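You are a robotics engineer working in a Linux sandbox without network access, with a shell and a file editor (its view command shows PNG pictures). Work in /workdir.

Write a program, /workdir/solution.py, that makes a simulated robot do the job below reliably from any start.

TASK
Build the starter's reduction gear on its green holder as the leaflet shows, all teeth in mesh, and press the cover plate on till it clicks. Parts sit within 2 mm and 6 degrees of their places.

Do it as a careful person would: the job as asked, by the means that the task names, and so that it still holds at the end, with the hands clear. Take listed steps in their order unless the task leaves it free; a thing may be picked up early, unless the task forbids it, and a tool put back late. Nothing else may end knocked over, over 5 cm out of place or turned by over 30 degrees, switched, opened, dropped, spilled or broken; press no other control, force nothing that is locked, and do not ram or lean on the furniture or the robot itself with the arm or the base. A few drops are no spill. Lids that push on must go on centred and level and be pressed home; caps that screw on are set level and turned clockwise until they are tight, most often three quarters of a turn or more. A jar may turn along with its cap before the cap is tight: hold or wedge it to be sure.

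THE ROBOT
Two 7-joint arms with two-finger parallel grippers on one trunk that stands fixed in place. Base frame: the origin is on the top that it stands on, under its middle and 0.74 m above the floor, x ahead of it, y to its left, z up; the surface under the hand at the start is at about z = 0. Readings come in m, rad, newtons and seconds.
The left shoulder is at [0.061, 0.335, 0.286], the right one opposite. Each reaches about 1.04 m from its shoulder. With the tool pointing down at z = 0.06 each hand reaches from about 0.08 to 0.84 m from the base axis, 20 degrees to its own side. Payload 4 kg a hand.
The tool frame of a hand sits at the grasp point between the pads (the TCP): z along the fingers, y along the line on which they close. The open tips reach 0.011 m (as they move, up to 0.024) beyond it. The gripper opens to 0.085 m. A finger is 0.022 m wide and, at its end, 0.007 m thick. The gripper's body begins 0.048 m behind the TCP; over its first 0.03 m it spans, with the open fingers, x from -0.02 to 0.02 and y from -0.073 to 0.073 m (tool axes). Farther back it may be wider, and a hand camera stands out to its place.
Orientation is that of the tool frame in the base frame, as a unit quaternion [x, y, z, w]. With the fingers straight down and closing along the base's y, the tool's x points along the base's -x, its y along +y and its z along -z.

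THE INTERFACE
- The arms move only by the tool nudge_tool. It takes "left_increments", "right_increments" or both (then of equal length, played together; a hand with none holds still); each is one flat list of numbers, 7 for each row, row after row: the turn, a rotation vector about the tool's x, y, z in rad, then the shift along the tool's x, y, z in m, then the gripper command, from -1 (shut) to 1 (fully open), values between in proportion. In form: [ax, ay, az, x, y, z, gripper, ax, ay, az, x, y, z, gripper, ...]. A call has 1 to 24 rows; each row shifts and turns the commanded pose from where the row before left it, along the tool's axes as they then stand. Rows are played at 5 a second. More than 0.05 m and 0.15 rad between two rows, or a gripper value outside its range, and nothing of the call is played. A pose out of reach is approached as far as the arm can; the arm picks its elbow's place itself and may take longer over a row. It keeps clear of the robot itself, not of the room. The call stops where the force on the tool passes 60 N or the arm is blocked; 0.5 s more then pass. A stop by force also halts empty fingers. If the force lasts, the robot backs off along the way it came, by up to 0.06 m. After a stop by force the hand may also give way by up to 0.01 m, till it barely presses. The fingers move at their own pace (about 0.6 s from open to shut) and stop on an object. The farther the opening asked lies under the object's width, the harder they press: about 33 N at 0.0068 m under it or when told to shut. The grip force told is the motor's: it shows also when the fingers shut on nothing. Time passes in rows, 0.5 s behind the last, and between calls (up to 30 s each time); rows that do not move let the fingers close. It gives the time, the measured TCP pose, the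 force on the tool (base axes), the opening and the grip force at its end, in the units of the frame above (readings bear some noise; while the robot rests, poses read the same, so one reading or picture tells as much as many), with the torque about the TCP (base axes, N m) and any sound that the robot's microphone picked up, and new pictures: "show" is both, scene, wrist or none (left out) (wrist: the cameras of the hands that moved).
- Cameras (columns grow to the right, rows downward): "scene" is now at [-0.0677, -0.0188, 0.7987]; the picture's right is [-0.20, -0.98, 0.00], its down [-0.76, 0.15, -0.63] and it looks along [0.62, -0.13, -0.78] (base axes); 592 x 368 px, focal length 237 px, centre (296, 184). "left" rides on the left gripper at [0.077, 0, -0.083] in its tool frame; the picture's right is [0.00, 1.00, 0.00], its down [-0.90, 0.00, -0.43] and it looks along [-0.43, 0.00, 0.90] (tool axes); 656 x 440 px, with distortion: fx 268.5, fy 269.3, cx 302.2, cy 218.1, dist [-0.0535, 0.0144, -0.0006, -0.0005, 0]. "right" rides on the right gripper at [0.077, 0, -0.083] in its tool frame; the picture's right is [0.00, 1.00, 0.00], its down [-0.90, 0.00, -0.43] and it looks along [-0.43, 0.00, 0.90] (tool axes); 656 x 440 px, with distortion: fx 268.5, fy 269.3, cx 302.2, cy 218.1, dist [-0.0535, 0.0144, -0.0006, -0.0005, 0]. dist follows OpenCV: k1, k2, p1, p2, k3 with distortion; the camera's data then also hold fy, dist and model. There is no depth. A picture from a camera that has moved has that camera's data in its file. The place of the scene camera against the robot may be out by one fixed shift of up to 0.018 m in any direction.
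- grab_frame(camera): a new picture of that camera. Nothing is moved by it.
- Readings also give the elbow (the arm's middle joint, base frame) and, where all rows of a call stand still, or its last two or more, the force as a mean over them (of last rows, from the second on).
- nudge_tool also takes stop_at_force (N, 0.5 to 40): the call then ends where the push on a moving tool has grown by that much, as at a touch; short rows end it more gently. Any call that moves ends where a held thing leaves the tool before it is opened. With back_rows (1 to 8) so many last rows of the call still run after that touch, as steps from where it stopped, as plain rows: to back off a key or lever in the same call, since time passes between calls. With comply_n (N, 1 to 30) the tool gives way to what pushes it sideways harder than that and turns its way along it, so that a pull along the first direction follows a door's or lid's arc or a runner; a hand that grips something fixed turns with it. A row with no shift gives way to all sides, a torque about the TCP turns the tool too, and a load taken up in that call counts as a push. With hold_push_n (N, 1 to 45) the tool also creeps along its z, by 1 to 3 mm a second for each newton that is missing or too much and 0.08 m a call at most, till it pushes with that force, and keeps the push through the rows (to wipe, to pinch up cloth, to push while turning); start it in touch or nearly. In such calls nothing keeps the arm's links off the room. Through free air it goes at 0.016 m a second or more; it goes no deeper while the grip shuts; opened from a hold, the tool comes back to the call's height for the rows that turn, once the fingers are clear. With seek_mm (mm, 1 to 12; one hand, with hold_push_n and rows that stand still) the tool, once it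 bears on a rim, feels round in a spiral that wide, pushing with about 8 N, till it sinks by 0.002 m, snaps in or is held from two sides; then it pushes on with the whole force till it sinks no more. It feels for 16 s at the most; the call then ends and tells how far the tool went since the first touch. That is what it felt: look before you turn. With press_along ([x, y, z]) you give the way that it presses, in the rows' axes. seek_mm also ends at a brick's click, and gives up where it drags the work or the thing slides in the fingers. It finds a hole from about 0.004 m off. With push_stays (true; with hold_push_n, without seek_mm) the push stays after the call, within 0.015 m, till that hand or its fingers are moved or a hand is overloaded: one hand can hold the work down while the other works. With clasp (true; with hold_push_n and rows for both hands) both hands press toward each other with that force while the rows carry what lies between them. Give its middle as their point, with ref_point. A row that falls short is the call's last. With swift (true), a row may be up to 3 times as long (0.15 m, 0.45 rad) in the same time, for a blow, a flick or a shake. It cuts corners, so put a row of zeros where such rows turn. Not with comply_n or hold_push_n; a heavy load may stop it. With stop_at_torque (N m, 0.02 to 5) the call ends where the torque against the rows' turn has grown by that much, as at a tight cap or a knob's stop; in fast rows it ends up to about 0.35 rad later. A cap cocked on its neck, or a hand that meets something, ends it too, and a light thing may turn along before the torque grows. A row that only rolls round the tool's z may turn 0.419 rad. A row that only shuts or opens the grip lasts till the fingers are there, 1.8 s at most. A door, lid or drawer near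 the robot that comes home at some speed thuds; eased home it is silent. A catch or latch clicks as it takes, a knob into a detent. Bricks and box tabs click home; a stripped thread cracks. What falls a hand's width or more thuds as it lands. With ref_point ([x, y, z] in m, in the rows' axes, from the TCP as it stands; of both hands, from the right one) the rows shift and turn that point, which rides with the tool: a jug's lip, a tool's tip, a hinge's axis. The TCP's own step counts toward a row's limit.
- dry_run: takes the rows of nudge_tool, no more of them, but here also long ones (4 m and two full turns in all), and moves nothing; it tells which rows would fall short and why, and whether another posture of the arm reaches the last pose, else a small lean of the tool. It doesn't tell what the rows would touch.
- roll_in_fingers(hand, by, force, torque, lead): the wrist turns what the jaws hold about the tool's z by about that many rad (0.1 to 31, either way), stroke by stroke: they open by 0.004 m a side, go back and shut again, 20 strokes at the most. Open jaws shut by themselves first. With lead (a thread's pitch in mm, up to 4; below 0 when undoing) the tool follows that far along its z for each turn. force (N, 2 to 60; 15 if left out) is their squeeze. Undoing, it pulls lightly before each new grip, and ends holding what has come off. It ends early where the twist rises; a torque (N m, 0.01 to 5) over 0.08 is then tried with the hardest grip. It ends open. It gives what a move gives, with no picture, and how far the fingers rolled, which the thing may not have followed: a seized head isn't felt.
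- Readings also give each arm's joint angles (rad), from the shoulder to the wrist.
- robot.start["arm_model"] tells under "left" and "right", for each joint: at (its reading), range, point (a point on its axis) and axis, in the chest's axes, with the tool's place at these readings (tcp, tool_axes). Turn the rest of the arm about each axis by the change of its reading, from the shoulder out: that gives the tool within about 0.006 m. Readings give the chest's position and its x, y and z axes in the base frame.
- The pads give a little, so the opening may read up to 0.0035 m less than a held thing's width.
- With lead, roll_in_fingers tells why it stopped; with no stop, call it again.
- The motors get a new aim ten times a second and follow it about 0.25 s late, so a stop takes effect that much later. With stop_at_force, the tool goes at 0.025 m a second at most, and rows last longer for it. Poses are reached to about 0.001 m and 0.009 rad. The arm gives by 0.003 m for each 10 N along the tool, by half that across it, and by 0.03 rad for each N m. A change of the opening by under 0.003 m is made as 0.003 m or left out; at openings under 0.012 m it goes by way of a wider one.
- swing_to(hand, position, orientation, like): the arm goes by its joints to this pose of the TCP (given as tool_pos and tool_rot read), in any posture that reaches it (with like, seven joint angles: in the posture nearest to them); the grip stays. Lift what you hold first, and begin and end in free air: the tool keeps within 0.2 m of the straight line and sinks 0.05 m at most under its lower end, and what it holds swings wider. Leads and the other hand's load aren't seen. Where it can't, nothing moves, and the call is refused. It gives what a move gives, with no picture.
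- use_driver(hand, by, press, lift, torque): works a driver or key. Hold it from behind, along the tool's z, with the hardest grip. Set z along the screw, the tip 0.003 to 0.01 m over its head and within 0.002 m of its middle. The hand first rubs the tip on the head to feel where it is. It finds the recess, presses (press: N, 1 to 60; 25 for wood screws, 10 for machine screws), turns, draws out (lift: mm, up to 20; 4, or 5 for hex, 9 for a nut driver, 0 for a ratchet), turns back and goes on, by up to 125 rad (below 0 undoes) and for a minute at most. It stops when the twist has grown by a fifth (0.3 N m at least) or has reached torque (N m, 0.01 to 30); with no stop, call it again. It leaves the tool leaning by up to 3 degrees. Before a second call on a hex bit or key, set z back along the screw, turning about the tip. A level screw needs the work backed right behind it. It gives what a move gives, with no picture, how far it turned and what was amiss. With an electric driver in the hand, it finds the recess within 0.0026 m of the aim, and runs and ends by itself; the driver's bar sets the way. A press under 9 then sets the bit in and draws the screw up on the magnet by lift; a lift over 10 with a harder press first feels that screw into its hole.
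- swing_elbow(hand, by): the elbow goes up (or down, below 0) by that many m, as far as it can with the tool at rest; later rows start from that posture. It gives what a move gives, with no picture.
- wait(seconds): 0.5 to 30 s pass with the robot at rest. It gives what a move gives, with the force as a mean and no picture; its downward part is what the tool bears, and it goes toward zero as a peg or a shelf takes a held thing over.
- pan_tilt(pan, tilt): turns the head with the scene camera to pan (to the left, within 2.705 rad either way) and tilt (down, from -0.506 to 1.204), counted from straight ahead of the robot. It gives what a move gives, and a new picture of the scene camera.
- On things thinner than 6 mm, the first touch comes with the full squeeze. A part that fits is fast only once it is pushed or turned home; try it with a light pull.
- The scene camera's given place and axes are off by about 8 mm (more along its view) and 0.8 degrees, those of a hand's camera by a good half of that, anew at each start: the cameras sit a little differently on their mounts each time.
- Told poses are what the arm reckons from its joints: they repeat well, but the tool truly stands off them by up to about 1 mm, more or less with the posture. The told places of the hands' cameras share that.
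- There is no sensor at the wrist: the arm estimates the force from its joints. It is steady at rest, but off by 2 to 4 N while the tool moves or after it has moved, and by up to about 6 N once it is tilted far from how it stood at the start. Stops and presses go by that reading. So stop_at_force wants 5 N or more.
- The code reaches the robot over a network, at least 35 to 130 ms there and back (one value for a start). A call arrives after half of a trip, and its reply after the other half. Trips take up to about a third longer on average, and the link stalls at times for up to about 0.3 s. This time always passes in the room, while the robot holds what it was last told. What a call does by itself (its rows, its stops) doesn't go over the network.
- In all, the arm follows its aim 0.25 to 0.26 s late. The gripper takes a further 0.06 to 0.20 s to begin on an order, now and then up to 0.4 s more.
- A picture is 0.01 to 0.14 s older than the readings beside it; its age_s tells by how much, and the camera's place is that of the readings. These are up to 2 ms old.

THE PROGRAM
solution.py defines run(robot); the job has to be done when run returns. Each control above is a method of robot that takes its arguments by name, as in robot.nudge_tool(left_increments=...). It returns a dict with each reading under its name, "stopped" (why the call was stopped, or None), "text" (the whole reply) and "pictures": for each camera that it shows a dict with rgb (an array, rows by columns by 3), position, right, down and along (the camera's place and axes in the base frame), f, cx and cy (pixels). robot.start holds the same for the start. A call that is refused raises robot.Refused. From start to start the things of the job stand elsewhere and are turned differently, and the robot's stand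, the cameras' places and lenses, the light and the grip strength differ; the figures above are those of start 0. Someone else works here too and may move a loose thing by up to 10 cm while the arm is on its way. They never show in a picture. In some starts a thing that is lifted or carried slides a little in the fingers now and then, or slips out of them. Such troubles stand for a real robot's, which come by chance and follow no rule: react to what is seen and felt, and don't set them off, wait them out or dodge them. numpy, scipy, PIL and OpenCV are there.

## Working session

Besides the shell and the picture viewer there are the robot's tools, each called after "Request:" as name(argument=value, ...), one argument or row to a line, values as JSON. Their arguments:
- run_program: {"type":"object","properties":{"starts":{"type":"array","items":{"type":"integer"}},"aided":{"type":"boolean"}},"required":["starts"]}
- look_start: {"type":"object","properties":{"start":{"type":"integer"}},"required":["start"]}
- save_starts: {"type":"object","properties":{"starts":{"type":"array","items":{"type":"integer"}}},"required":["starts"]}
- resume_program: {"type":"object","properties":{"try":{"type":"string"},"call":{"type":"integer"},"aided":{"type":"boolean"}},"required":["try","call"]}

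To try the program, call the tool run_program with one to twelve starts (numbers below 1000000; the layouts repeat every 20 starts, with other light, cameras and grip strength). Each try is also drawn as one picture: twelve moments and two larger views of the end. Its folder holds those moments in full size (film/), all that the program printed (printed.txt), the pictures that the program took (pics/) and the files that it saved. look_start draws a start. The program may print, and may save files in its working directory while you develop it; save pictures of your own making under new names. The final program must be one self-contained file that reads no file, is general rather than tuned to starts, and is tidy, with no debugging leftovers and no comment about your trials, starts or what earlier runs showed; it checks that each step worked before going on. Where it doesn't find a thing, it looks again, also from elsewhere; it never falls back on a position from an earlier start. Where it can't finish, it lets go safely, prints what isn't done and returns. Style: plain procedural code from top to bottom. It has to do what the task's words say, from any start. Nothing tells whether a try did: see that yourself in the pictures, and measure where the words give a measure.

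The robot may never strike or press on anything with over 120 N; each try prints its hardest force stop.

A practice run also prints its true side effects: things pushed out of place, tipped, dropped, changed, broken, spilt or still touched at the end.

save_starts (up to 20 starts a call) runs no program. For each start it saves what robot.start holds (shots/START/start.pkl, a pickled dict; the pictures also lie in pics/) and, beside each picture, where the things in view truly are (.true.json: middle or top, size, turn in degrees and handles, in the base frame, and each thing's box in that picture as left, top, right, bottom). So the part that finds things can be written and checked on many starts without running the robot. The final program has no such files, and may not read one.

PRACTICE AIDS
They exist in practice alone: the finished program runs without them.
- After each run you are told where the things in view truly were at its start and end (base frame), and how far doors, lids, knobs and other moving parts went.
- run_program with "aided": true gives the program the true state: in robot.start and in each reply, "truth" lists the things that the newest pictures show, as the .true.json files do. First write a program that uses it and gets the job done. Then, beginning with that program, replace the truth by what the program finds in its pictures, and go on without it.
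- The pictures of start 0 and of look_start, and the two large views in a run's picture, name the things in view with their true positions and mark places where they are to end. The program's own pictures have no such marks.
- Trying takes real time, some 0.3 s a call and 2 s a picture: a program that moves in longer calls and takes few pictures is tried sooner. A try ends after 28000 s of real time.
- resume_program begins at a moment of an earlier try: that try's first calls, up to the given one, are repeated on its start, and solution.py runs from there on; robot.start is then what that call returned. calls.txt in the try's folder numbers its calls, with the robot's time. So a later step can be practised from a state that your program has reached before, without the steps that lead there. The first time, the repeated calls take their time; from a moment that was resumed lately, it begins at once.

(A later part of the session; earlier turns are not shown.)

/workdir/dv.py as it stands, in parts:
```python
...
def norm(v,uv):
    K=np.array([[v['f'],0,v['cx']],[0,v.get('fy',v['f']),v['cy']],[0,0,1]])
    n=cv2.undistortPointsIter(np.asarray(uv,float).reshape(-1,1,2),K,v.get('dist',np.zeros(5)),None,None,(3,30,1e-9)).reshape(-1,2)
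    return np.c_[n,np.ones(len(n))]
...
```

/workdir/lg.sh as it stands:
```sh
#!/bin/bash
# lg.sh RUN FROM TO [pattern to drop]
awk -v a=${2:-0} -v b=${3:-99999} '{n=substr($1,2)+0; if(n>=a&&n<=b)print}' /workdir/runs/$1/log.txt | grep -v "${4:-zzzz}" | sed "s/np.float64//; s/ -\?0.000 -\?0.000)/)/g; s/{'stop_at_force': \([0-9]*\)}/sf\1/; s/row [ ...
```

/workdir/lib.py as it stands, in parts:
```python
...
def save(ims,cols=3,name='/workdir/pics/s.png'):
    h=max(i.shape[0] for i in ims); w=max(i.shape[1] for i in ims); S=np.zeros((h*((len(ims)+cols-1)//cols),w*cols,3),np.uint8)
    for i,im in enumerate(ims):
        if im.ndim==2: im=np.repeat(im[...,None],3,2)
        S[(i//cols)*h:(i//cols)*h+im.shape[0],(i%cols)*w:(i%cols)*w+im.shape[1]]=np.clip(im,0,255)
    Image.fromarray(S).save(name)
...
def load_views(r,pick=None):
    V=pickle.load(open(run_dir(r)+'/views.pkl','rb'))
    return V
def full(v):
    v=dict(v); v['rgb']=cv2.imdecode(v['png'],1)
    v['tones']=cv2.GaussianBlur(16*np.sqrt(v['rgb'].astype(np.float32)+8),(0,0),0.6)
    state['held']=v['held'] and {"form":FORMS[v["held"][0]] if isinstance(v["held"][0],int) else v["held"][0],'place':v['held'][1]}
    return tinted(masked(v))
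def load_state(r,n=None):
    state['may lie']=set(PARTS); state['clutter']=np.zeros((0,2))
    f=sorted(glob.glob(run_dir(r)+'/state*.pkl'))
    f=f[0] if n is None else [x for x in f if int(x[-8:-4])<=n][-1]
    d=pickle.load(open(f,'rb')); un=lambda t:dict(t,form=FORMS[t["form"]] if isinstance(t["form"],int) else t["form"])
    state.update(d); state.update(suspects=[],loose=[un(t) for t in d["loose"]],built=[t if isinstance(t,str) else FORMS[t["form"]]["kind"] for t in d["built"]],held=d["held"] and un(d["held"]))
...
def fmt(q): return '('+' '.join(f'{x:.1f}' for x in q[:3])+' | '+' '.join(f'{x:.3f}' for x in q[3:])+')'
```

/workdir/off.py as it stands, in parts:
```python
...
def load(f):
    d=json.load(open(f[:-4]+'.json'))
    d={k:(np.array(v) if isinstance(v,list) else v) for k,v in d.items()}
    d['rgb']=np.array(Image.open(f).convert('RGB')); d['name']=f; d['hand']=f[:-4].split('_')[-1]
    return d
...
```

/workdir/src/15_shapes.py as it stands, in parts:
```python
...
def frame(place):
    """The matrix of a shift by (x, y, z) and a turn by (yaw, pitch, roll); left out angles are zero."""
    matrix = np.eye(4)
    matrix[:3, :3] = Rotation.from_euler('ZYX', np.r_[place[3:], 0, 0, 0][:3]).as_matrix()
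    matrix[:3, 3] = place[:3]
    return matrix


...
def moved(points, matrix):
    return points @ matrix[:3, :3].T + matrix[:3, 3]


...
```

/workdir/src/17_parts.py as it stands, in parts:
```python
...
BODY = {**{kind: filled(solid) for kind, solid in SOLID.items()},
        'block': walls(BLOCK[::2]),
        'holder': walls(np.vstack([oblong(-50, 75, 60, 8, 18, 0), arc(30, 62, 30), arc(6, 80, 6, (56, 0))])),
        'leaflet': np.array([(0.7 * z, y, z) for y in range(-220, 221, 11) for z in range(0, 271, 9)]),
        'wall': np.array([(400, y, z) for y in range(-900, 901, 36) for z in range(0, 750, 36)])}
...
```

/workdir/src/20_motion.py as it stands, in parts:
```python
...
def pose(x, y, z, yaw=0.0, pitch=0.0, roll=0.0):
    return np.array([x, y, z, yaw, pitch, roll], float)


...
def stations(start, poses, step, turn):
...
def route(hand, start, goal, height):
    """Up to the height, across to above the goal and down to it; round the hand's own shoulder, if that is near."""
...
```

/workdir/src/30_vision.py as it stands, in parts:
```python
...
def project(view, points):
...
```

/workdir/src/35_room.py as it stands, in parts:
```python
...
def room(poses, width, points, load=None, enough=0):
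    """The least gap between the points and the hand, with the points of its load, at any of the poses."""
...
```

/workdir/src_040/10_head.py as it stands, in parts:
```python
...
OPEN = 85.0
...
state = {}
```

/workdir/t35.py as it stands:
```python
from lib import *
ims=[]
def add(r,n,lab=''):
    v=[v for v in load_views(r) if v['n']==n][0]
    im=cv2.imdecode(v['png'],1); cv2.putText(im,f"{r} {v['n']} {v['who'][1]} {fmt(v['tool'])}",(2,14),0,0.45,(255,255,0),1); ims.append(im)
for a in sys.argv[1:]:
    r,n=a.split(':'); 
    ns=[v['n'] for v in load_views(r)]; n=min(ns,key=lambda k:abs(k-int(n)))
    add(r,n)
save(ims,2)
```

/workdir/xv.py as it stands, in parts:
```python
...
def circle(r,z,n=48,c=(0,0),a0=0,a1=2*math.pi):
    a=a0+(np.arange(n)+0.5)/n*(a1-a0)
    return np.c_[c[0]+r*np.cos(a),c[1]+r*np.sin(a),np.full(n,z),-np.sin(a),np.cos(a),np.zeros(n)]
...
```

View /workdir/runs/041_start52/film.png

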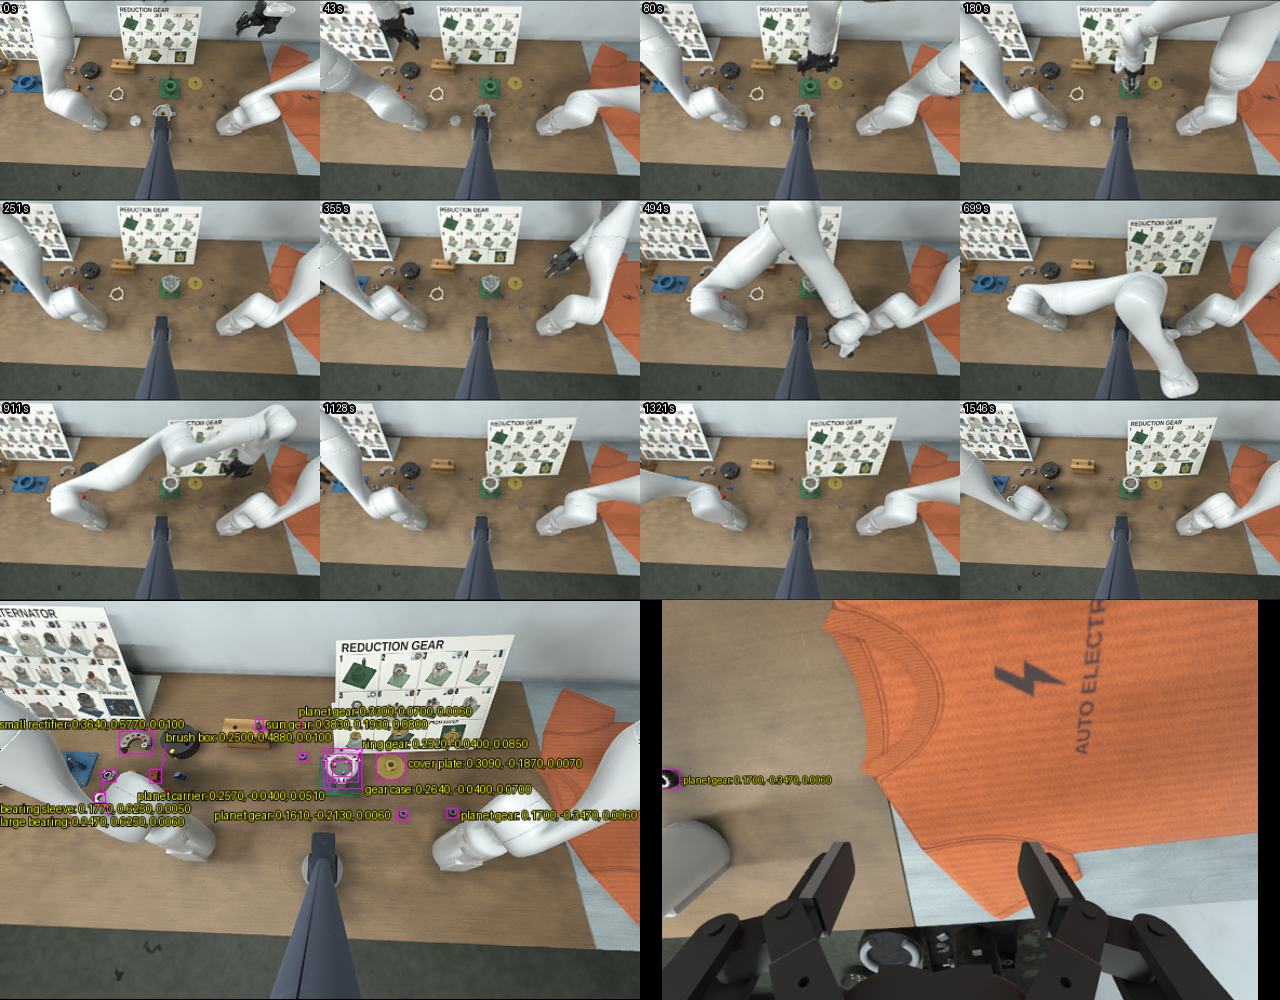

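```bash
cd /workdir && ls runs/041_start52 runs/ | tr '\n' ' '; echo; sed -n 318,338p runs/041_start52/calls.txt | cut -c1-200; head -3 runs/041_start52/joints.txt; awk '$1>=316 && $1<=338' runs/041_start52/joints.txt | cut -c1-220; W=220 ./lg.sh 041_start52 322 336; cat dev/log.py
```

```text
runs/: 002_start1 003_start0 004_start0 005_start0 006_start0 007_start0 008_start0 009_start0 010_start0 011_start0 012_start0 013_start0 014_start0 015_start0 016_start0 017_start0 018_start0 019_start0 020_start0 020_start18 021_start12 021_start14 021_start15 021_start17 021_start18 021_start2 021_start8 021_start9 022_start0 023_start0 024_start0 025_start0 026_start1 026_start18 026_start8 026_start9 027_start0 028_start3 028_start9 029_start1 029_start12 029_start14 029_start17 029_start18 029_start2 029_start3 029_start4 029_start5 029_start6 029_start7 029_start8 030_start2 031_start0 031_start1 031_start10 031_start11 031_start13 031_start15 031_start16 031_start18 031_start19 031_start2 031_start6 031_start8 032_start21 032_start23 032_start24 032_start25 032_start27 032_start28 032_start29 032_start32 032_start34 032_start37 032_start38 032_start39 033_start11 034_start11 035_start1 036_start18 037_start1 038_start18 039_start27 040_start40 040_start41 040_start42 040_start43 040_start44 040_start45 040_start46 040_start47 040_start48 040_start49 040_start50 040_start51 041_start52 041_start53 041_start54 041_start55 041_start56 041_start57 041_start58 041_start59 041_start60 041_start61 041_start62 041_start63  runs/041_start52: calls.txt film film.png joints.txt log.txt pics printed.txt solution.py state0048.pkl state0078.pkl state0112.pkl state0154.pkl state0213.pkl state0275.pkl state0324.pkl state0348.pkl state0394.pkl state0431.pkl state0467.pkl state0481.pkl state0506.pkl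 state0556.pkl state0635.pkl state0720.pkl views.pkl 
318 587.1 s nudge_tool
319 587.2 s dry_run
320 591.2 s nudge_tool
321 591.3 s dry_run
322 594.9 s nudge_tool
323 595.0 s dry_run
324 598.0 s nudge_tool
325 628.1 s dry_run
326 632.3 s nudge_tool
327 632.4 s dry_run
328 634.5 s swing_elbow
329 634.7 s dry_run
330 640.2 s nudge_tool
331 643.4 s nudge_tool
332 645.4 s dry_run
333 645.5 s dry_run
334 650.7 s nudge_tool
335 654.6 s nudge_tool
336 656.5 s nudge_tool
337 657.9 s nudge_tool
338 659.1 s nudge_tool
2 r move (184.2 -682.9 217.1 | -2.975 -0.000 0.002) [ 1.01 -0.46  1.96  1.9   0.48  1.1   0.93] [-0.02 -0.49  0.67]
3 r move (164.0 -711.8 210.0 | -3.244 -0.002 0.002) [ 1.04 -0.49  2.07  1.84  0.48  1.1   0.75] [-0.03 -0.5   0.66]
5 l move (304.7 -49.4 265.0 | -0.239 0.006 -0.001) [ 0.64  0.43 -0.53  1.51  0.22  1.26  2.19] [0.2  0.23 0.67]
316 r move (194.1 4.1 140.2 | -3.759 0.001 0.002) [ 1.17  0.36 -0.01  2.04  0.01  0.75 -1.81] [ 0.12 -0.2   0.68]
318 r move (229.9 63.3 265.2 | -4.459 -0.003 0.002) [ 1.26  0.32  0.14  1.61 -0.05  1.21 -2.42] [ 0.11 -0.2   0.69]
320 r move (190.2 -90.5 264.6 | -2.603 0.002 0.001) [ 1.02 -0.03 -0.04  2.03  0.    1.14 -0.53] [ 0.06 -0.34  0.71]
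322 r move (339.4 -329.6 265.5 | -2.700 -0.002 0.002) [ 0.48 -0.03  0.48  2.03  0.02  1.14  0.43] [ 0.05 -0.34  0.71]
324 r move (297.8 -396.6 265.4 | -1.568 0.000 0.000) [ 0.6  -0.16  0.77  2.11  0.12  1.15  1.68] [ 0.01 -0.37  0.7 ]
326 r move (165.5 -711.1 209.6 | -3.242 0.000 0.000) [-0.46  0.53  1.24  1.85 -0.55  1.17  1.79] [ 0.25 -0.44  0.65]
328 ELBOW swing_elbow left [-0.47  0.52  1.24  1.85 -0.54  1.17  1.79] [-0.87  0.34  0.58  1.83 -0.21  1.03  1.44] None
330 l move (394.5 -0.5 157.4 | 3.178 0.002 0.000) [ 0.95  0.54  0.25  1.66 -0.15  0.96 -0.67] [0.19 0.16 0.65]
331 l move (-9.5 -182.8 134.4 | 3.150 -0.004 -0.000) [ 1.82  0.66  0.2   1.51 -0.15  0.99 -1.59] [0.   0.08 0.62]
334 l move (54.4 -180.6 119.6 | 3.130 0.801 0.004) [ 1.71  0.97 -0.52  1.42  1.07  1.54 -2.57] [ 0.02 -0.01  0.53]
335 l move (54.9 -180.8 42.1 | 3.130 0.799 0.004) [ 1.74  1.09 -0.47  1.43  1.11  1.44 -2.66] [ 0.01 -0.04  0.48]
336 l move (53.3 -179.9 26.1 | 3.137 0.799 -0.006) [ 1.74  1.13 -0.48  1.41  1.12  1.45 -2.68] [ 0.   -0.05  0.47]
337 l set_fingers (53.3 -179.9 26.2 | 3.140 0.799 -0.003) [ 1.74  1.13 -0.48  1.41  1.12  1.45 -2.68] [ 0.   -0.05  0.47]
[324] STOCK False {left: array([256.52, -39.87,  -0.96,   0.  ]), right: array([257.02, -40.08,  -0.63,   0.  ])} [383.02 231.86   0.     1.56] [434.52  25.08   0.     0.  ]
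[324] ring(218,255)0.83 sun(383,193)0.84 cover(309,-187)0.84 bush(160,-141)0.96 bush(377,-46)0.93 bush(292,-341)0.96 planet(161,-213)0.95 planet(170,-347)0.94 planet(330,70)0.84 damper-lying(67,-181)0.74  suspects (15,-3
[327] choose damper-lying (left, (53.1 -181.6 26.0 | 3.148 0.800 0.000), 1, 16.2, 28.2, deep 2.0)
[331] revisit damper-lying (66.7 -181.5 -0.9 | 3.148) -> (damper-lying, (67.1 -180.6 -0.8 | 3.127), (0.6))
[332] choose damper-lying (left, (53.4 -180.4 26.1 | 3.127 0.800 0.000), 1, 16.2, 28.2, deep 2.0)
[335] play move l (54.9 -180.8 42.1 | 3.130 0.799 0.004) e (1.5 -0.4 0.0 | 0.004 -0.001 0.004) F [-0.5, 1.8, -2.3] w 28.3 sf12  
[335] refine 1 (0.8 0.1 0.0 | -0.021) 0.67
[335] refine 2 (0.1 0.1 0.1 | 0.016) 0.6
[336] play move l (53.3 -179.9 26.1 | 3.137 0.799 -0.006) e (-0.2 0.6 -0.1 | -0.006 -0.001 -0.006) F [-1.4, 0.6, -0.6] w 28.3 sf9  


import pickle,time,sys,traceback
np.set_printoptions(suppress=True,precision=2,linewidth=200)
LOG=open('log.txt','w'); VIEWS=[]; CALLS=[0]; LAST=['']; T0=time.time()
def log(*a): print(f"[{CALLS[0]} {state['reply'].get('time',0):.0f}s]",*a,file=LOG,flush=True)
def fmt(q): return '('+' '.join(f'{x:.1f}' for x in q[:3])+' | '+' '.join(f'{x:.3f}' for x in q[3:])+')'
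class Counted:
    def __init__(s,r): s.r=r; s.start=r.start; s.Refused=r.Refused
    def __getattr__(s,n):
        f=getattr(s.r,n)
        def g(**k):
            CALLS[0]+=1
            r=f(**k)
            if n in('swing_elbow','swing_to'): print(CALLS[0],'ELBOW',n,k['hand'],np.array(state['reply'][k['hand']+'_joint angles']),np.array(r[k['hand']+'_joint angles']),r['stopped'],file=JL,flush=True)
            if n=='dry_run' and 'every row is in reach' not in r['text']:
                t=r['text'].replace('\n',' '); t=t[t.find('(row')+1:][:40]
                if t!=LAST[0]: log('DRY',r['text'][:170].replace('\n',' '))
                LAST[0]=t
            return r
        return g
def wrap(name,after):
    f=globals()[name]
    def g(*a,**k):
        r=f(*a,**k); after(r,*a,**k); return r
    globals()[name]=g
JL=open('joints.txt','w')
def a_play(r,hand,path,**o):
    m=measured(hand); e=m-path[-1]; rp=state['reply']
    print(CALLS[0],hand[0],sys._getframe(3).f_code.co_name,fmt(m),np.array(rp[hand+'_joint angles']),np.array(rp[hand+'_elbow']),file=JL,flush=True)
    if r or o.get('hold_push_n') or o.get('stop_at_force') or np.abs(e)[:3].max()>2.5 or np.abs(e)[3:].max()>0.03:
        log('  ',sys._getframe(2).f_code.co_name,sys._getframe(3).f_code.co_name,hand[0],fmt(m),'e',fmt(e),'F',rp[hand+'_ft_force'],'w %.1f'%opening(hand),{k:v for k,v in o.items() if k not in('show','press_along')},(r or '')[11:90],rp.get('heard',''))
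    elif rp.get('heard'): log('  HEARD',rp['heard'])
wrap('play',a_play)
def ix(f): return ([g is f for g in FORMS]+[True]).index(True) if 'outline' in f else f
def a_picture(v,c):
    if c=='scene': return
    v['truth']=state['reply'].get('truth'); v['n']=CALLS[0]
    d={k:x for k,x in v.items() if k not in('tones','tints','clear','past_fingers','rgb')}
    d.update(png=cv2.imencode('.png',v['rgb'])[1],who=[sys._getframe(i).f_code.co_name for i in range(2,6)],held=state.get('held') and (ix(state['held']['form']),state['held']['place']),built=len(state['built']))
    VIEWS.append(d)
wrap('picture',a_picture)
def name(t): return t['form']['kind']+('-askew' if is_askew(t['form']) else '' if t['form'] is STANDING[t['form']['kind']] else '-blank' if t['form'] is BLANK_DAMPER else '-lying')
def snap():
    d={k:v for k,v in state.items() if k not in('robot','reply','loose','held','trail','suspects')}
    d.update(loose=[dict(t,form=ix(t['form'])) for t in state['loose']],held=state['held'] and dict(state['held'],form=ix(state['held']['form'])),calls=CALLS[0])
    pickle.dump(d,open(f'state{CALLS[0]:04d}.pkl','wb'))
def brief(ts): return ' '.join(f"{name(t)}({t['place'][0]:.0f},{t['place'][1]:.0f}){t['sure']:.2f}" for t in ts)
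def sus(): return ' suspects '+' '.join(f"({p['place'][0]:.0f},{p['place'][1]:.0f}){promise(p):.2f}" for p in state['suspects'])
def a_stock(r,wide=False):
    log('STOCK',wide,state['holder seen by'],state.get('block'),state['leaflet']); log('  ',brief(state['loose']),sus()); snap()
wrap('take_stock',a_stock)
wrap('revisit',lambda r,t,v:log(' revisit',name(t),fmt(t['place']),'->',r and (name(r),fmt(r['place']),round(r['sure'],2))))
wrap('choose_grasp',lambda r,t:log(' choose',name(t),r and (r['hand'],fmt(r['pose']),r['detour'],r['width'],round(r['open'],1),'deep %.1f'%(np.linalg.norm((r['hover']-r['pose'])[:3])-14))))
wrap('refine',lambda r,sh,V,p:sys._getframe(2).f_code.co_name=='still_there' and log('  refine',len(V),fmt(r[0]-p),round(r[1],2)))
wrap('grasp',lambda r,p,t,a=None:log(' grasp',r,'w %.1f'%opening(p['hand']),state['held'] and fmt(state['held']['place'])))
wrap('note_gear',lambda r,v:log(' gear',state['play'],'pin %.3f'%state['pin']))
wrap('seen_home',lambda r,h,k:log(' seen',k,'%.2f'%r))
wrap('insert',lambda r,h,k,q:log(' insert',r,fmt(measured(h)-q)))
wrap('put_down',lambda r,h:log(' PUT DOWN',r))
wrap('look_about',lambda r,k,s:(log(' ABOUT',fmt(s),brief(t for t in state['loose'] if t['form']['kind']==k),sus()),snap()))
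wrap('press_home',lambda r,h,k:log(' press',r,state['heard']))
KEY={'case':'gear case','carrier':'planet carrier','damper':'gear damper','ring':'ring gear','bush':'planet bush','planet':'planet gear','sun':'sun gear','cover':'cover plate'}
def truth_of(v,kind):
    t=v.get('truth') or []
    if isinstance(t,dict): t=[x for l in t.values() for x in (l['things'] if isinstance(l,dict) else l)]
    return [x for x in t if x['name']==KEY[kind]]
def a_locate(r,k,V,spot,*a):
    own=frame(r['place'])@frame(r['form']['origin']); c=moved(middle(k),own)
    log(' LOCATE',k,'%.2f'%r['sure'],c,'tilt %.0f'%math.degrees(lean_of(own)),'TRUE',[(x['centre'],x['tilt']) for x in truth_of(V[0],k) if np.hypot(*(np.array(x['centre'][:2])*1000-spot[:2]))<90])
wrap('locate',a_locate)

wrap('coax',lambda r,t,w:log(' COAXED'))
wrap('clear_gear',lambda r,*a:log(' CLEAR',r))
_bi=build_in
def build_in(k):
    snap(); r=_bi(k); log('BUILT',k,r,'real %.0f'%(time.time()-T0)); return r
_run=run
def run(robot):
    try: _run(Counted(robot))
    except Exception: log(traceback.format_exc()); raise
    finally: pickle.dump(VIEWS,open('views.pkl','wb'))
```

```bash
cd /workdir && python t35.py 041_start52:5 041_start52:9 041_start52:324 041_start52:331; awk '$1>=283 && $1<=331' runs/041_start52/joints.txt | cut -c1-220; cat src/30_vision.py | head -90
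```

```text
283 l move (302.2 -52.1 265.3 | -0.247 -0.002 -0.002) [ 0.69  0.42 -0.46  1.51  0.19  1.25  2.21] [0.19 0.23 0.67]
285 l move (322.8 0.7 140.6 | 0.551 -0.003 0.003) [ 0.72  0.48 -0.24  1.83  0.15  0.84  1.55] [0.21 0.21 0.66]
287 l move (290.3 62.0 265.2 | 1.253 0.002 0.001) [ 0.73  0.16 -0.14  1.83  0.02  1.16  1.  ] [0.11 0.29 0.7 ]
289 l move (249.0 -25.3 139.9 | 2.055 0.005 -0.003) [ 1.07  0.43 -0.01  1.91  0.01  0.79 -0.  ] [0.15 0.18 0.67]
291 l move (211.9 -26.5 265.3 | 2.848 0.004 -0.001) [ 1.27  0.23  0.13  1.74 -0.03  1.18 -0.84] [0.09 0.24 0.7 ]
293 l move (190.0 -78.1 140.2 | 3.655 -0.001 -0.002) [ 1.46  0.48  0.28  1.83 -0.17  0.85 -1.6 ] [0.09 0.13 0.66]
295 l move (219.5 -140.2 264.7 | 4.351 -0.001 0.004) [ 1.54  0.5   0.47  1.38 -0.22  1.31 -2.27] [0.07 0.13 0.66]
297 l move (190.1 90.2 264.5 | 2.603 -0.004 0.001) [ 1.31 -0.04  0.23  2.04  0.01  1.14 -0.54] [0.06 0.34 0.71]
299 l move (339.1 329.7 265.2 | 2.694 0.000 0.002) [ 0.76 -0.04  0.75  2.04  0.03  1.14  0.42] [0.05 0.35 0.71]
301 l move (296.5 317.1 264.8 | 1.568 0.003 -0.006) [ 0.92 -0.2   0.73  2.13  0.14  1.15  1.31] [0.02 0.4  0.7 ]
303 l move (163.9 710.2 210.7 | 3.240 -0.000 0.002) [-0.47  0.53  1.24  1.85 -0.54  1.17  1.79] [0.25 0.44 0.65]
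305 r move (425.1 -219.2 251.1 | -0.764 -0.003 -0.001) [ 0.02  0.26 -0.35  1.77  0.1   1.13  1.98] [ 0.17 -0.33  0.69]
306 r move (304.9 -33.0 264.6 | 0.142 -0.004 -0.000) [ 0.39  0.28 -0.62  1.73  0.18  1.19  2.22] [ 0.17 -0.29  0.69]
308 r move (317.2 -87.5 140.2 | -0.658 0.000 0.000) [ 0.45  0.38 -0.39  2.05  0.2   0.75  1.52] [ 0.2  -0.27  0.68]
310 r move (280.0 -144.4 265.2 | -1.355 0.007 -0.003) [ 0.38  0.02 -0.31  1.99 -0.    1.14  1.1 ] [ 0.07 -0.33  0.71]
312 r move (246.6 -54.4 139.8 | -2.158 -0.004 -0.000) [ 0.84  0.32 -0.16  2.11  0.07  0.72 -0.07] [ 0.15 -0.24  0.69]
314 r move (210.3 -49.4 265.1 | -2.961 -0.006 -0.001) [ 0.98  0.08 -0.09  1.92  0.    1.15 -0.9 ] [ 0.08 -0.3   0.71]
316 r move (194.1 4.1 140.2 | -3.759 0.001 0.002) [ 1.17  0.36 -0.01  2.04  0.01  0.75 -1.81] [ 0.12 -0.2   0.68]
318 r move (229.9 63.3 265.2 | -4.459 -0.003 0.002) [ 1.26  0.32  0.14  1.61 -0.05  1.21 -2.42] [ 0.11 -0.2   0.69]
320 r move (190.2 -90.5 264.6 | -2.603 0.002 0.001) [ 1.02 -0.03 -0.04  2.03  0.    1.14 -0.53] [ 0.06 -0.34  0.71]
322 r move (339.4 -329.6 265.5 | -2.700 -0.002 0.002) [ 0.48 -0.03  0.48  2.03  0.02  1.14  0.43] [ 0.05 -0.34  0.71]
324 r move (297.8 -396.6 265.4 | -1.568 0.000 0.000) [ 0.6  -0.16  0.77  2.11  0.12  1.15  1.68] [ 0.01 -0.37  0.7 ]
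326 r move (165.5 -711.1 209.6 | -3.242 0.000 0.000) [-0.46  0.53  1.24  1.85 -0.55  1.17  1.79] [ 0.25 -0.44  0.65]
328 ELBOW swing_elbow left [-0.47  0.52  1.24  1.85 -0.54  1.17  1.79] [-0.87  0.34  0.58  1.83 -0.21  1.03  1.44] None
330 l move (394.5 -0.5 157.4 | 3.178 0.002 0.000) [ 0.95  0.54  0.25  1.66 -0.15  0.96 -0.67] [0.19 0.16 0.65]
331 l move (-9.5 -182.8 134.4 | 3.150 -0.004 -0.000) [ 1.82  0.66  0.2   1.51 -0.15  0.99 -1.59] [0.   0.08 0.62]
# ---------------------------------------------------------------- pictures

def picture(camera):
    """The newest picture of a camera, with the place from which it was taken."""
    view = dict(state['reply']['pictures'][camera], camera=camera)
    u, _, v = np.linalg.svd(np.stack([view['right'], view['down'], view['along']], axis=1))
    view['told'] = u @ v
    view['tones'] = cv2.GaussianBlur(16 * np.sqrt(view['rgb'].astype(np.float32) + 8), (0, 0), 0.6)
    if camera == 'scene':
        view.update(eye=np.array(view['position']) * 1000, axes=view['told'], fy=view['f'], dist=np.zeros(5),
                    clear=np.ones(view['rgb'].shape[:2], np.uint8))
        return view
    view.update(tool=measured(camera), width=opening(camera))
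    return tinted(masked(mounted(view, state['mount'].get(camera))))


def mounted(view, mount):
    """The view with the camera's mount (a shift from the grasp point and a small turn) applied."""
    if mount is None:
        mount = np.r_[(np.array(view['position']) * 1000 - view['tool'][:3]) @ view['told'], 0, 0, 0]
    return dict(view, mount=mount, eye=view['tool'][:3] + view['told'] @ mount[:3],
                axes=view['told'] @ Rotation.from_rotvec(mount[3:]).as_matrix())


def project(view, points):
    q = (points - view['eye']) @ view['axes']
    depth = np.maximum(q[..., 2], 0.45 * np.linalg.norm(q, axis=-1))
    x, y = q[..., 0] / depth, q[..., 1] / depth
    k1, k2, p1, p2, k3 = view['dist']
    r2 = x * x + y * y
    scale = 1 + r2 * (k1 + r2 * (k2 + r2 * k3))
    return np.stack([view['cx'] + view['f'] * (x * scale + 2 * p1 * x * y + p2 * (r2 + 2 * x * x)),
                     view['cy'] + view['fy'] * (y * scale + p1 * (r2 + 2 * y * y) + 2 * p2 * x * y)], axis=-1)


def in_base(outline, tool):
    turn = axes_of(tool)
    return np.c_[outline[:, :3] @ turn.T + tool[:3], outline[:, 3:] @ turn.T]


def silhouette(view, bodies):
    """Marks the pixels that the bodies cover, each given by points and taken as bulging all round."""
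    covered = np.zeros(view['rgb'].shape[:2], np.uint8)
    for points in bodies:
        pixels = project(view, points[(points - view['eye']) @ view['axes'][:, 2] > 0])
        if len(pixels):
            cv2.fillConvexPoly(covered, cv2.convexHull(np.round(pixels).astype(np.int32)), 1)
    return covered


def masked(view):
    """Marks the pixels that the hand's own fingers leave clear."""
    tip, half = tip_reach(view['width']), view['width'] / 2
    blocks = [[(x, side * y, z) for x in (-wide, wide) for y, z in corners] for side in (-1, 1) for wide, corners in (
        (11.5, [(half, tip + 0.5), (half + 8, tip + 0.5), (half, tip - 38), (half + 13, tip - 38)]),
        (20, [(half, tip - 39), (half + 28, tip - 39), (73, -70), (8, -70)]))]
    blocks.append([(x, y, z) for x in (-25, 25) for y in (-38, 38) for z in (-48, -75)])
    bodies = [np.array(block) @ axes_of(view['tool']).T + view['tool'][:3] for block in blocks]
    return dict(view, clear=1 - silhouette(view, bodies))


def sample(image, pixels, how=cv2.INTER_LINEAR):
    pixels = np.asarray(pixels, np.float32)
    if pixels.ndim == 2:
        return sample(image, pixels[None], how)[0]
    return cv2.remap(image, pixels[..., 0], pixels[..., 1], how)


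def find_edges(view, outline, reach):
    """For each point of the outline: the nearby edge in the picture, its normal, and how distinct it is."""
    pixels = project(view, outline[:, :3])
    way = project(view, outline[:, :3] + 0.1 * outline[:, 3:]) - pixels
    way /= np.linalg.norm(way, axis=1, keepdims=True) + 1e-9
    normal = way[:, ::-1] * [1, -1]
    steps = np.arange(-reach - 0.75, reach + 0.8, 0.25)
    cuts = pixels[:, None] + steps[:, None] * normal[:, None]
    profile = sum(sample(view['tones'], cuts + shift * way[:, None], cv2.INTER_CUBIC) for shift in (-0.8, 0, 0.8))
    slope = np.linalg.norm(profile[:, 4:] - profile[:, :-4], axis=2) / 3
    steps = steps[3:-3]
    peaks = (slope[:, 1:-1] >= slope[:, 2:]) & (slope[:, 1:-1] > slope[:, :-2])
    best = np.argmax(peaks * slope[:, 1:-1] * np.exp(-(steps / reach) ** 2), axis=1)
    each = np.arange(len(best))
    a, b, c = (slope[each, best + k] for k in range(3))
    offset = steps[best] + 0.25 * np.clip(0.5 * (a - c) / np.minimum(a - 2 * b + c, -1e-6), -1, 1)
    glare = profile.min(axis=(1, 2)) > 3 * 253
    seen = (sample(view['clear'], cuts[:, [0, -1]], cv2.INTER_NEAREST).min(axis=1) > 0) & ~glare
    return pixels + offset[:, None] * normal, normal, seen * peaks[each, best] * np.clip(b / 12, 0, 1), seen


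def fit(scene, guess, spread, reaches=(3, 2, 1.5, 1.5)):
```

View /workdir/pics/s.png

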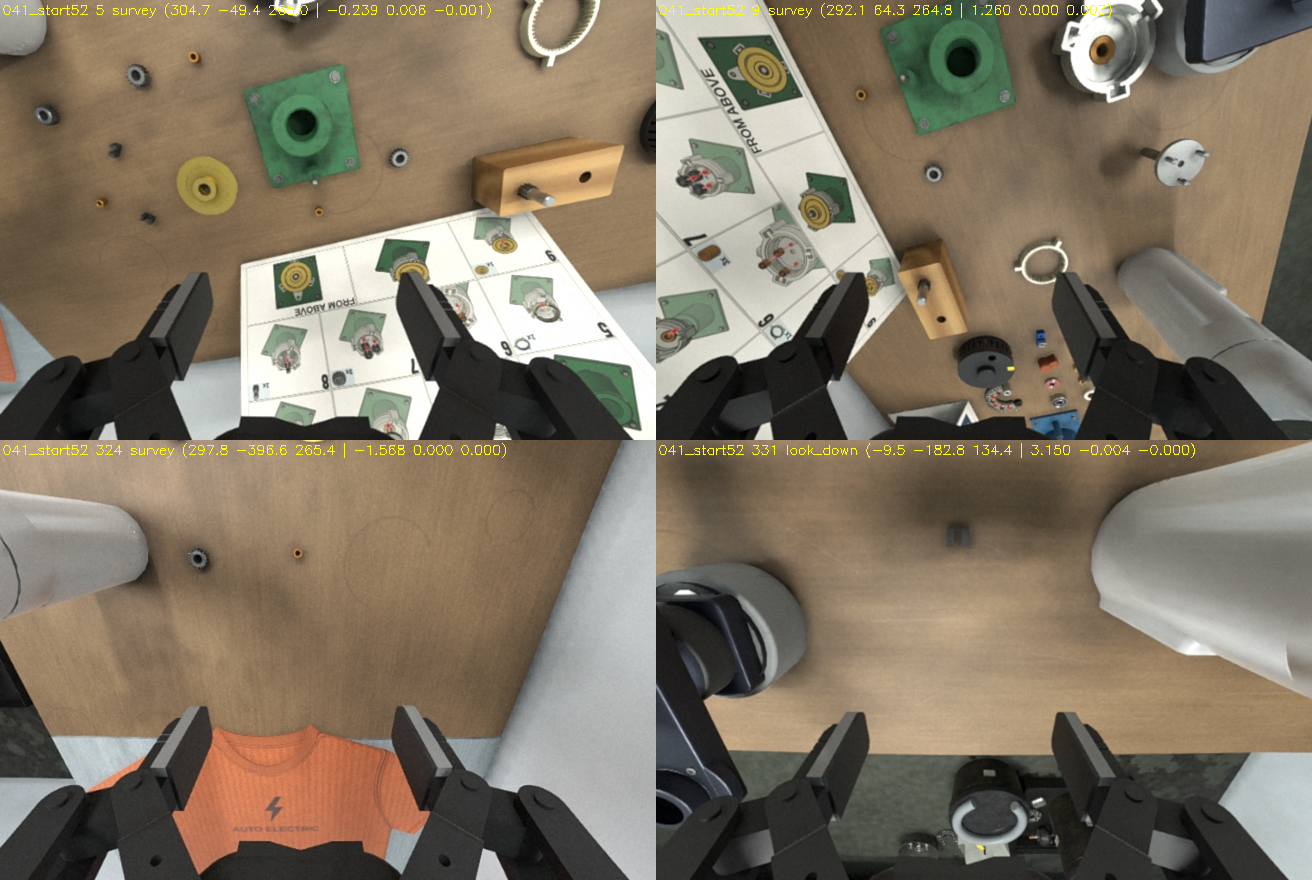

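```bash
cd /workdir && cat > t44.py <<'EOF'
from lib import *
r='041_start52'
load_state(r,324)
V=load_views(r)
ims=[]
for n in (9,299,320,306):
    v=full([v for v in V if v['n']==n][0])
    im=v['rgb'].copy()
    P=moved(BODY['leaflet'],frame(state['leaflet']))
    P=P[(P-v['eye'])@v['axes'][:,2]>20]
    for q in project(v,P): cv2.circle(im,(int(q[0]),int(q[1])),1,(255,0,0),-1)
    ims.append(im)
save(ims,2)
print(state['leaflet'])
hand='left'; start=pose(163.9,710.2,210.7,3.24); goal=pose(-9.5,-182.8,135,3.15)
way=route(hand,start,goal,135)
P=moved(BODY['leaflet'],frame(state['leaflet']))
for q in stations(way[0],way[1:],30,0.3): print(fmt(q),round(room([q],OPEN,P),1))
EOF
python t44.py; ls shots | head -30
```

```text
[434.52  25.08   0.     0.  ]
(163.9 710.2 210.7 | 3.240 0.000 0.000) 100.0
(190.1 698.8 208.9 | 3.238 0.000 0.000) 100.0
(216.2 687.4 207.1 | 3.236 0.000 0.000) 100.0
(242.4 676.0 205.3 | 3.234 0.000 0.000) 100.0
(268.6 664.7 203.5 | 3.231 0.000 0.000) 100.0
(294.8 653.3 201.7 | 3.229 0.000 0.000) 100.0
(320.9 641.9 199.9 | 3.227 0.000 0.000) 100.0
(347.1 630.5 198.1 | 3.225 0.000 0.000) 100.0
(363.1 609.6 196.5 | 3.223 0.000 0.000) 100.0
(379.1 588.7 194.9 | 3.221 0.000 0.000) 100.0
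(395.1 567.7 193.4 | 3.219 0.000 0.000) 100.0
(411.1 546.8 191.8 | 3.218 0.000 0.000) 100.0
(427.2 525.9 190.2 | 3.216 0.000 0.000) 100.0
(443.2 505.0 188.6 | 3.214 0.000 0.000) 100.0
(459.2 484.1 187.0 | 3.212 0.000 0.000) 100.0
(475.2 463.1 185.5 | 3.210 0.000 0.000) 100.0
(479.2 435.7 183.9 | 3.208 0.000 0.000) 100.0
(483.3 408.3 182.3 | 3.206 0.000 0.000) 100.0
(487.3 380.9 180.7 | 3.204 0.000 0.000) 85.4
(491.4 353.5 179.2 | 3.203 0.000 0.000) 62.4
(495.4 326.0 177.6 | 3.201 0.000 0.000) 44.4
(499.5 298.6 176.0 | 3.199 0.000 0.000) 17.8
(503.5 271.2 174.4 | 3.197 0.000 0.000) 6.7
(507.6 243.8 172.8 | 3.195 0.000 0.000) 3.2
(497.4 216.5 171.3 | 3.193 0.000 0.000) 11.4
(487.1 189.3 169.7 | 3.191 0.000 0.000) 17.9
(476.9 162.1 168.1 | 3.189 0.000 0.000) 25.2
(466.7 134.8 166.5 | 3.188 0.000 0.000) 33.2
(456.4 107.6 165.0 | 3.186 0.000 0.000) 40.3
(446.2 80.4 163.4 | 3.184 0.000 0.000) 47.9
(435.9 53.1 161.8 | 3.182 0.000 0.000) 55.7
(425.7 25.9 160.2 | 3.180 0.000 0.000) 64.1
(405.1 8.3 158.8 | 3.178 0.000 0.000) 85.2
(384.5 -9.2 157.4 | 3.177 0.000 0.000) 100.0
(363.9 -26.8 156.0 | 3.175 0.000 0.000) 100.0
(343.2 -44.3 154.6 | 3.173 0.000 0.000) 100.0
(322.6 -61.9 153.2 | 3.172 0.000 0.000) 100.0
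(302.0 -79.5 151.8 | 3.170 0.000 0.000) 100.0
(281.4 -97.0 150.4 | 3.168 0.000 0.000) 100.0
(260.8 -114.6 149.0 | 3.167 0.000 0.000) 100.0
(240.2 -132.1 147.6 | 3.165 0.000 0.000) 100.0
(212.4 -137.8 146.2 | 3.163 0.000 0.000) 100.0
(184.7 -143.4 144.8 | 3.162 0.000 0.000) 100.0
(156.9 -149.0 143.4 | 3.160 0.000 0.000) 100.0
(129.2 -154.7 142.0 | 3.158 0.000 0.000) 100.0
(101.5 -160.3 140.6 | 3.157 0.000 0.000) 100.0
(73.7 -165.9 139.2 | 3.155 0.000 0.000) 100.0
(46.0 -171.5 137.8 | 3.153 0.000 0.000) 100.0
(18.2 -177.2 136.4 | 3.152 0.000 0.000) 100.0
(-9.5 -182.8 135.0 | 3.150 0.000 0.000) 100.0
(-9.5 -182.8 135.0 | 3.150 0.000 0.000) 100.0
0
1
10
11
12
13
14
15
16
17
18
19
2
3
4
5
6
7
8
9
```

View /workdir/pics/s.png

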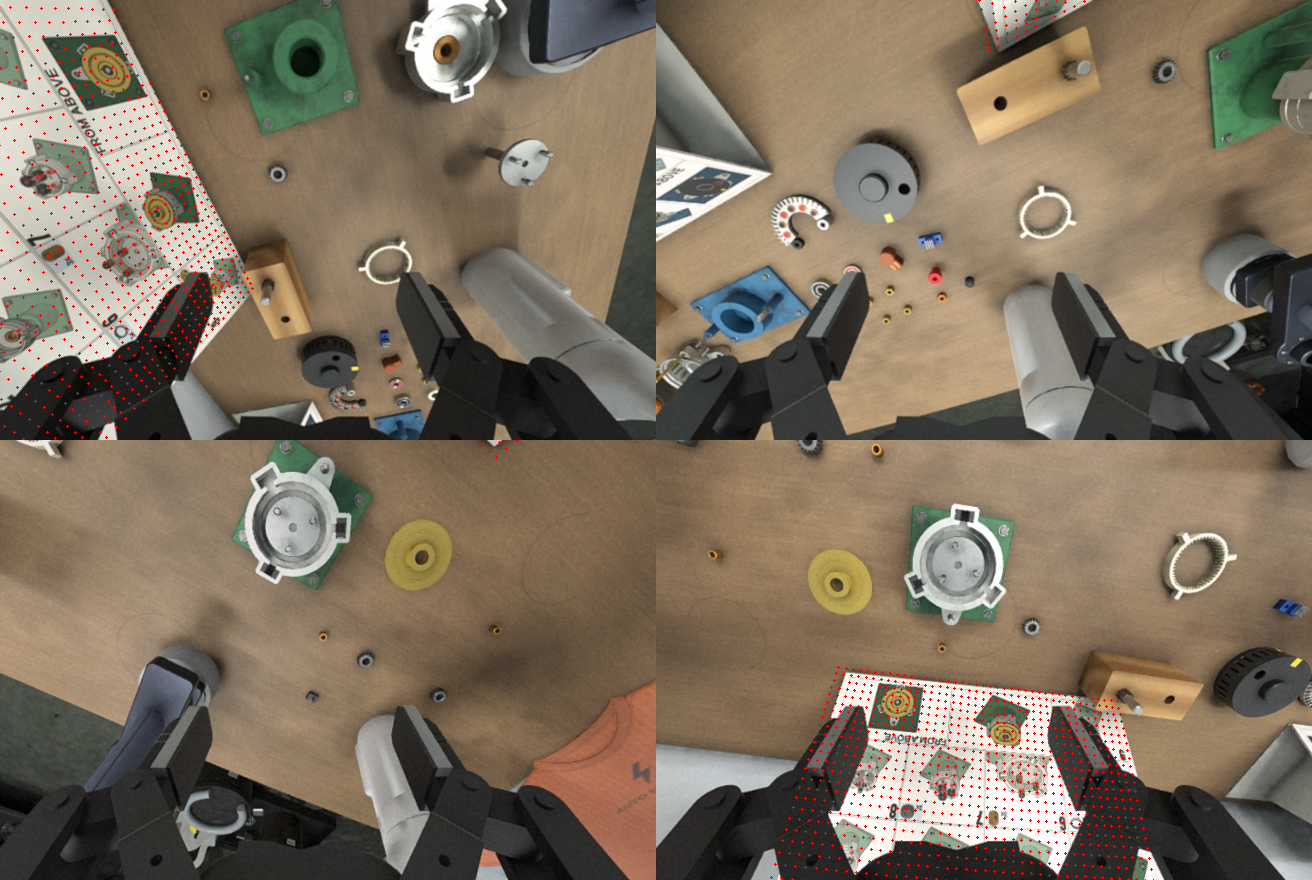

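```bash
cd /workdir && cat > t45.py <<'EOF'
# any non-kit thing that moved during a run
import pickle,glob,sys,numpy as np
KIT={'gear case','planet carrier','gear damper','ring gear','planet bush','planet gear','sun gear','cover plate'}
def truths(v):
    t=v.get('truth') or []
    if isinstance(t,dict): t=[x for l in t.values() for x in (l['things'] if isinstance(l,dict) else l)]
    return t
for pat in sys.argv[1:]:
  for d in sorted(glob.glob(f'runs/{pat}*')):
    try: V=pickle.load(open(d+'/views.pkl','rb'))
    except Exception as e: print(d,'no views'); continue
    first={}; out=[]
    counts={}
    for v in V:
        c={}
        for t in truths(v): c[t['name']]=c.get(t['name'],0)+1
        for k in c: counts[k]=max(counts.get(k,0),c[k])
    for v in V:
        for t in truths(v):
            if t['name'] in KIT or counts[t['name']]>1: continue
            c=np.array(t['centre'])*1000
            if t['name'] in first and np.linalg.norm(first[t['name']][0]-c)>2.5: out.append(f"{t['name']} {first[t['name']][1]}->{v['n']} by {np.round(c-first[t['name']][0])}")
            first[t['name']]=(c,v['n'])
    print(d,out[:6])
EOF
python t45.py 029 031 032 040 041
```

```text
runs/029_start1 []
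runs/029_start12 ['gear leaflet 187->222 by [5. 8. 0.]']
runs/029_start14 []
runs/029_start17 []
runs/029_start18 []
runs/029_start2 []
runs/029_start3 []
runs/029_start4 []
runs/029_start5 []
runs/029_start6 []
runs/029_start7 []
runs/029_start8 []
runs/031_start0 []
runs/031_start1 []
runs/031_start10 []
runs/031_start11 []
runs/031_start13 []
runs/031_start15 []
runs/031_start16 []
runs/031_start18 ['gear leaflet 630->634 by [11. -4.  0.]']
runs/031_start19 []
runs/031_start2 []
runs/031_start6 []
runs/031_start8 []
runs/032_start21 ['terminal bush 180->379 by [16. 33.  0.]']
runs/032_start23 []
runs/032_start24 []
runs/032_start25 []
runs/032_start27 []
runs/032_start28 []
runs/032_start29 []
runs/032_start32 []
runs/032_start34 []
runs/032_start37 []
runs/032_start38 []
runs/032_start39 []
runs/040_start40 []
runs/040_start41 []
runs/040_start42 ['gear leaflet 551->554 by [9. 5. 0.]']
runs/040_start43 []
runs/040_start44 []
runs/040_start45 []
runs/040_start46 []
runs/040_start47 []
runs/040_start48 []
runs/040_start49 ['gear leaflet 84->123 by [-64. 252.   0.]', 'end cover 24->173 by [-7. 32.  0.]', 'gear leaflet 349->356 by [ 13. -25.   0.]']
runs/040_start50 []
runs/040_start51 []
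runs/041_start52 ['gear leaflet 295->335 by [ -77. -256.    0.]']
runs/041_start53 []
runs/041_start54 []
runs/041_start55 []
runs/041_start56 []
runs/041_start57 []
runs/041_start58 []
runs/041_start59 []
runs/041_start60 []
runs/041_start61 []
runs/041_start62 []
runs/041_start63 []
```

```bash
cd /workdir && cat > t46.py <<'EOF'
import json,glob,numpy as np
for s in range(20):
    th={}
    for f in glob.glob(f'shots/{s}/pics/*.true.json')+glob.glob(f'shots/{s}/*.true.json'):
        d=json.load(open(f))
        L=d['things'] if isinstance(d,dict) and 'things' in d else d
        for t in L:
            th[t['name']]=t
    print(s,[(n,t['centre'],t['yaw'],t['size']) for n,t in th.items() if 'leaf' in n or 'gear holder' in n])
print(list(th))
EOF
python t46.py | cut -c1-330
```

```text
0 [('gear leaflet', [0.625, -0.002, 0.133], -91.0, [0.42, 0.193, 0.265])]
1 [('gear leaflet', [0.619, -0.023, 0.133], -94.0, [0.42, 0.193, 0.265])]
2 [('gear leaflet', [0.581, 0.001, 0.133], -89.0, [0.42, 0.193, 0.265])]
3 []
4 [('gear leaflet', [0.631, 0.06, 0.133], -90.0, [0.42, 0.193, 0.265])]
5 [('gear leaflet', [0.581, 0.01, 0.133], -90.0, [0.42, 0.193, 0.265])]
6 [('gear leaflet', [0.624, -0.025, 0.133], -92.0, [0.42, 0.193, 0.265])]
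7 [('gear leaflet', [0.577, -0.055, 0.133], -90.0, [0.42, 0.193, 0.265])]
8 [('gear leaflet', [0.581, 0.01, 0.133], -90.0, [0.42, 0.193, 0.265])]
9 [('gear leaflet', [0.626, -0.036, 0.133], -89.0, [0.42, 0.193, 0.265])]
10 [('gear leaflet', [0.631, -0.04, 0.133], -90.0, [0.42, 0.193, 0.265])]
11 [('gear leaflet', [0.581, 0.01, 0.133], -90.0, [0.42, 0.193, 0.265])]
12 [('gear leaflet', [0.531, 0.029, 0.133], -89.0, [0.42, 0.193, 0.265])]
13 [('gear leaflet', [0.631, 0.06, 0.133], -90.0, [0.42, 0.193, 0.265])]
14 [('gear leaflet', [0.631, 0.01, 0.133], -90.0, [0.42, 0.193, 0.265])]
15 [('gear leaflet', [0.622, 0.076, 0.133], -90.0, [0.42, 0.193, 0.265])]
16 []
17 [('gear leaflet', [0.631, 0.01, 0.133], -90.0, [0.42, 0.193, 0.265])]
18 [('gear leaflet', [0.487, -0.119, 0.133], -134.0, [0.42, 0.193, 0.265])]
19 []
['gear case', 'planet carrier', 'ring gear', 'sun gear', 'gear damper', 'planet bush', 'planet gear', 'cover plate', 'wooden shaft block', 'end cover']
```

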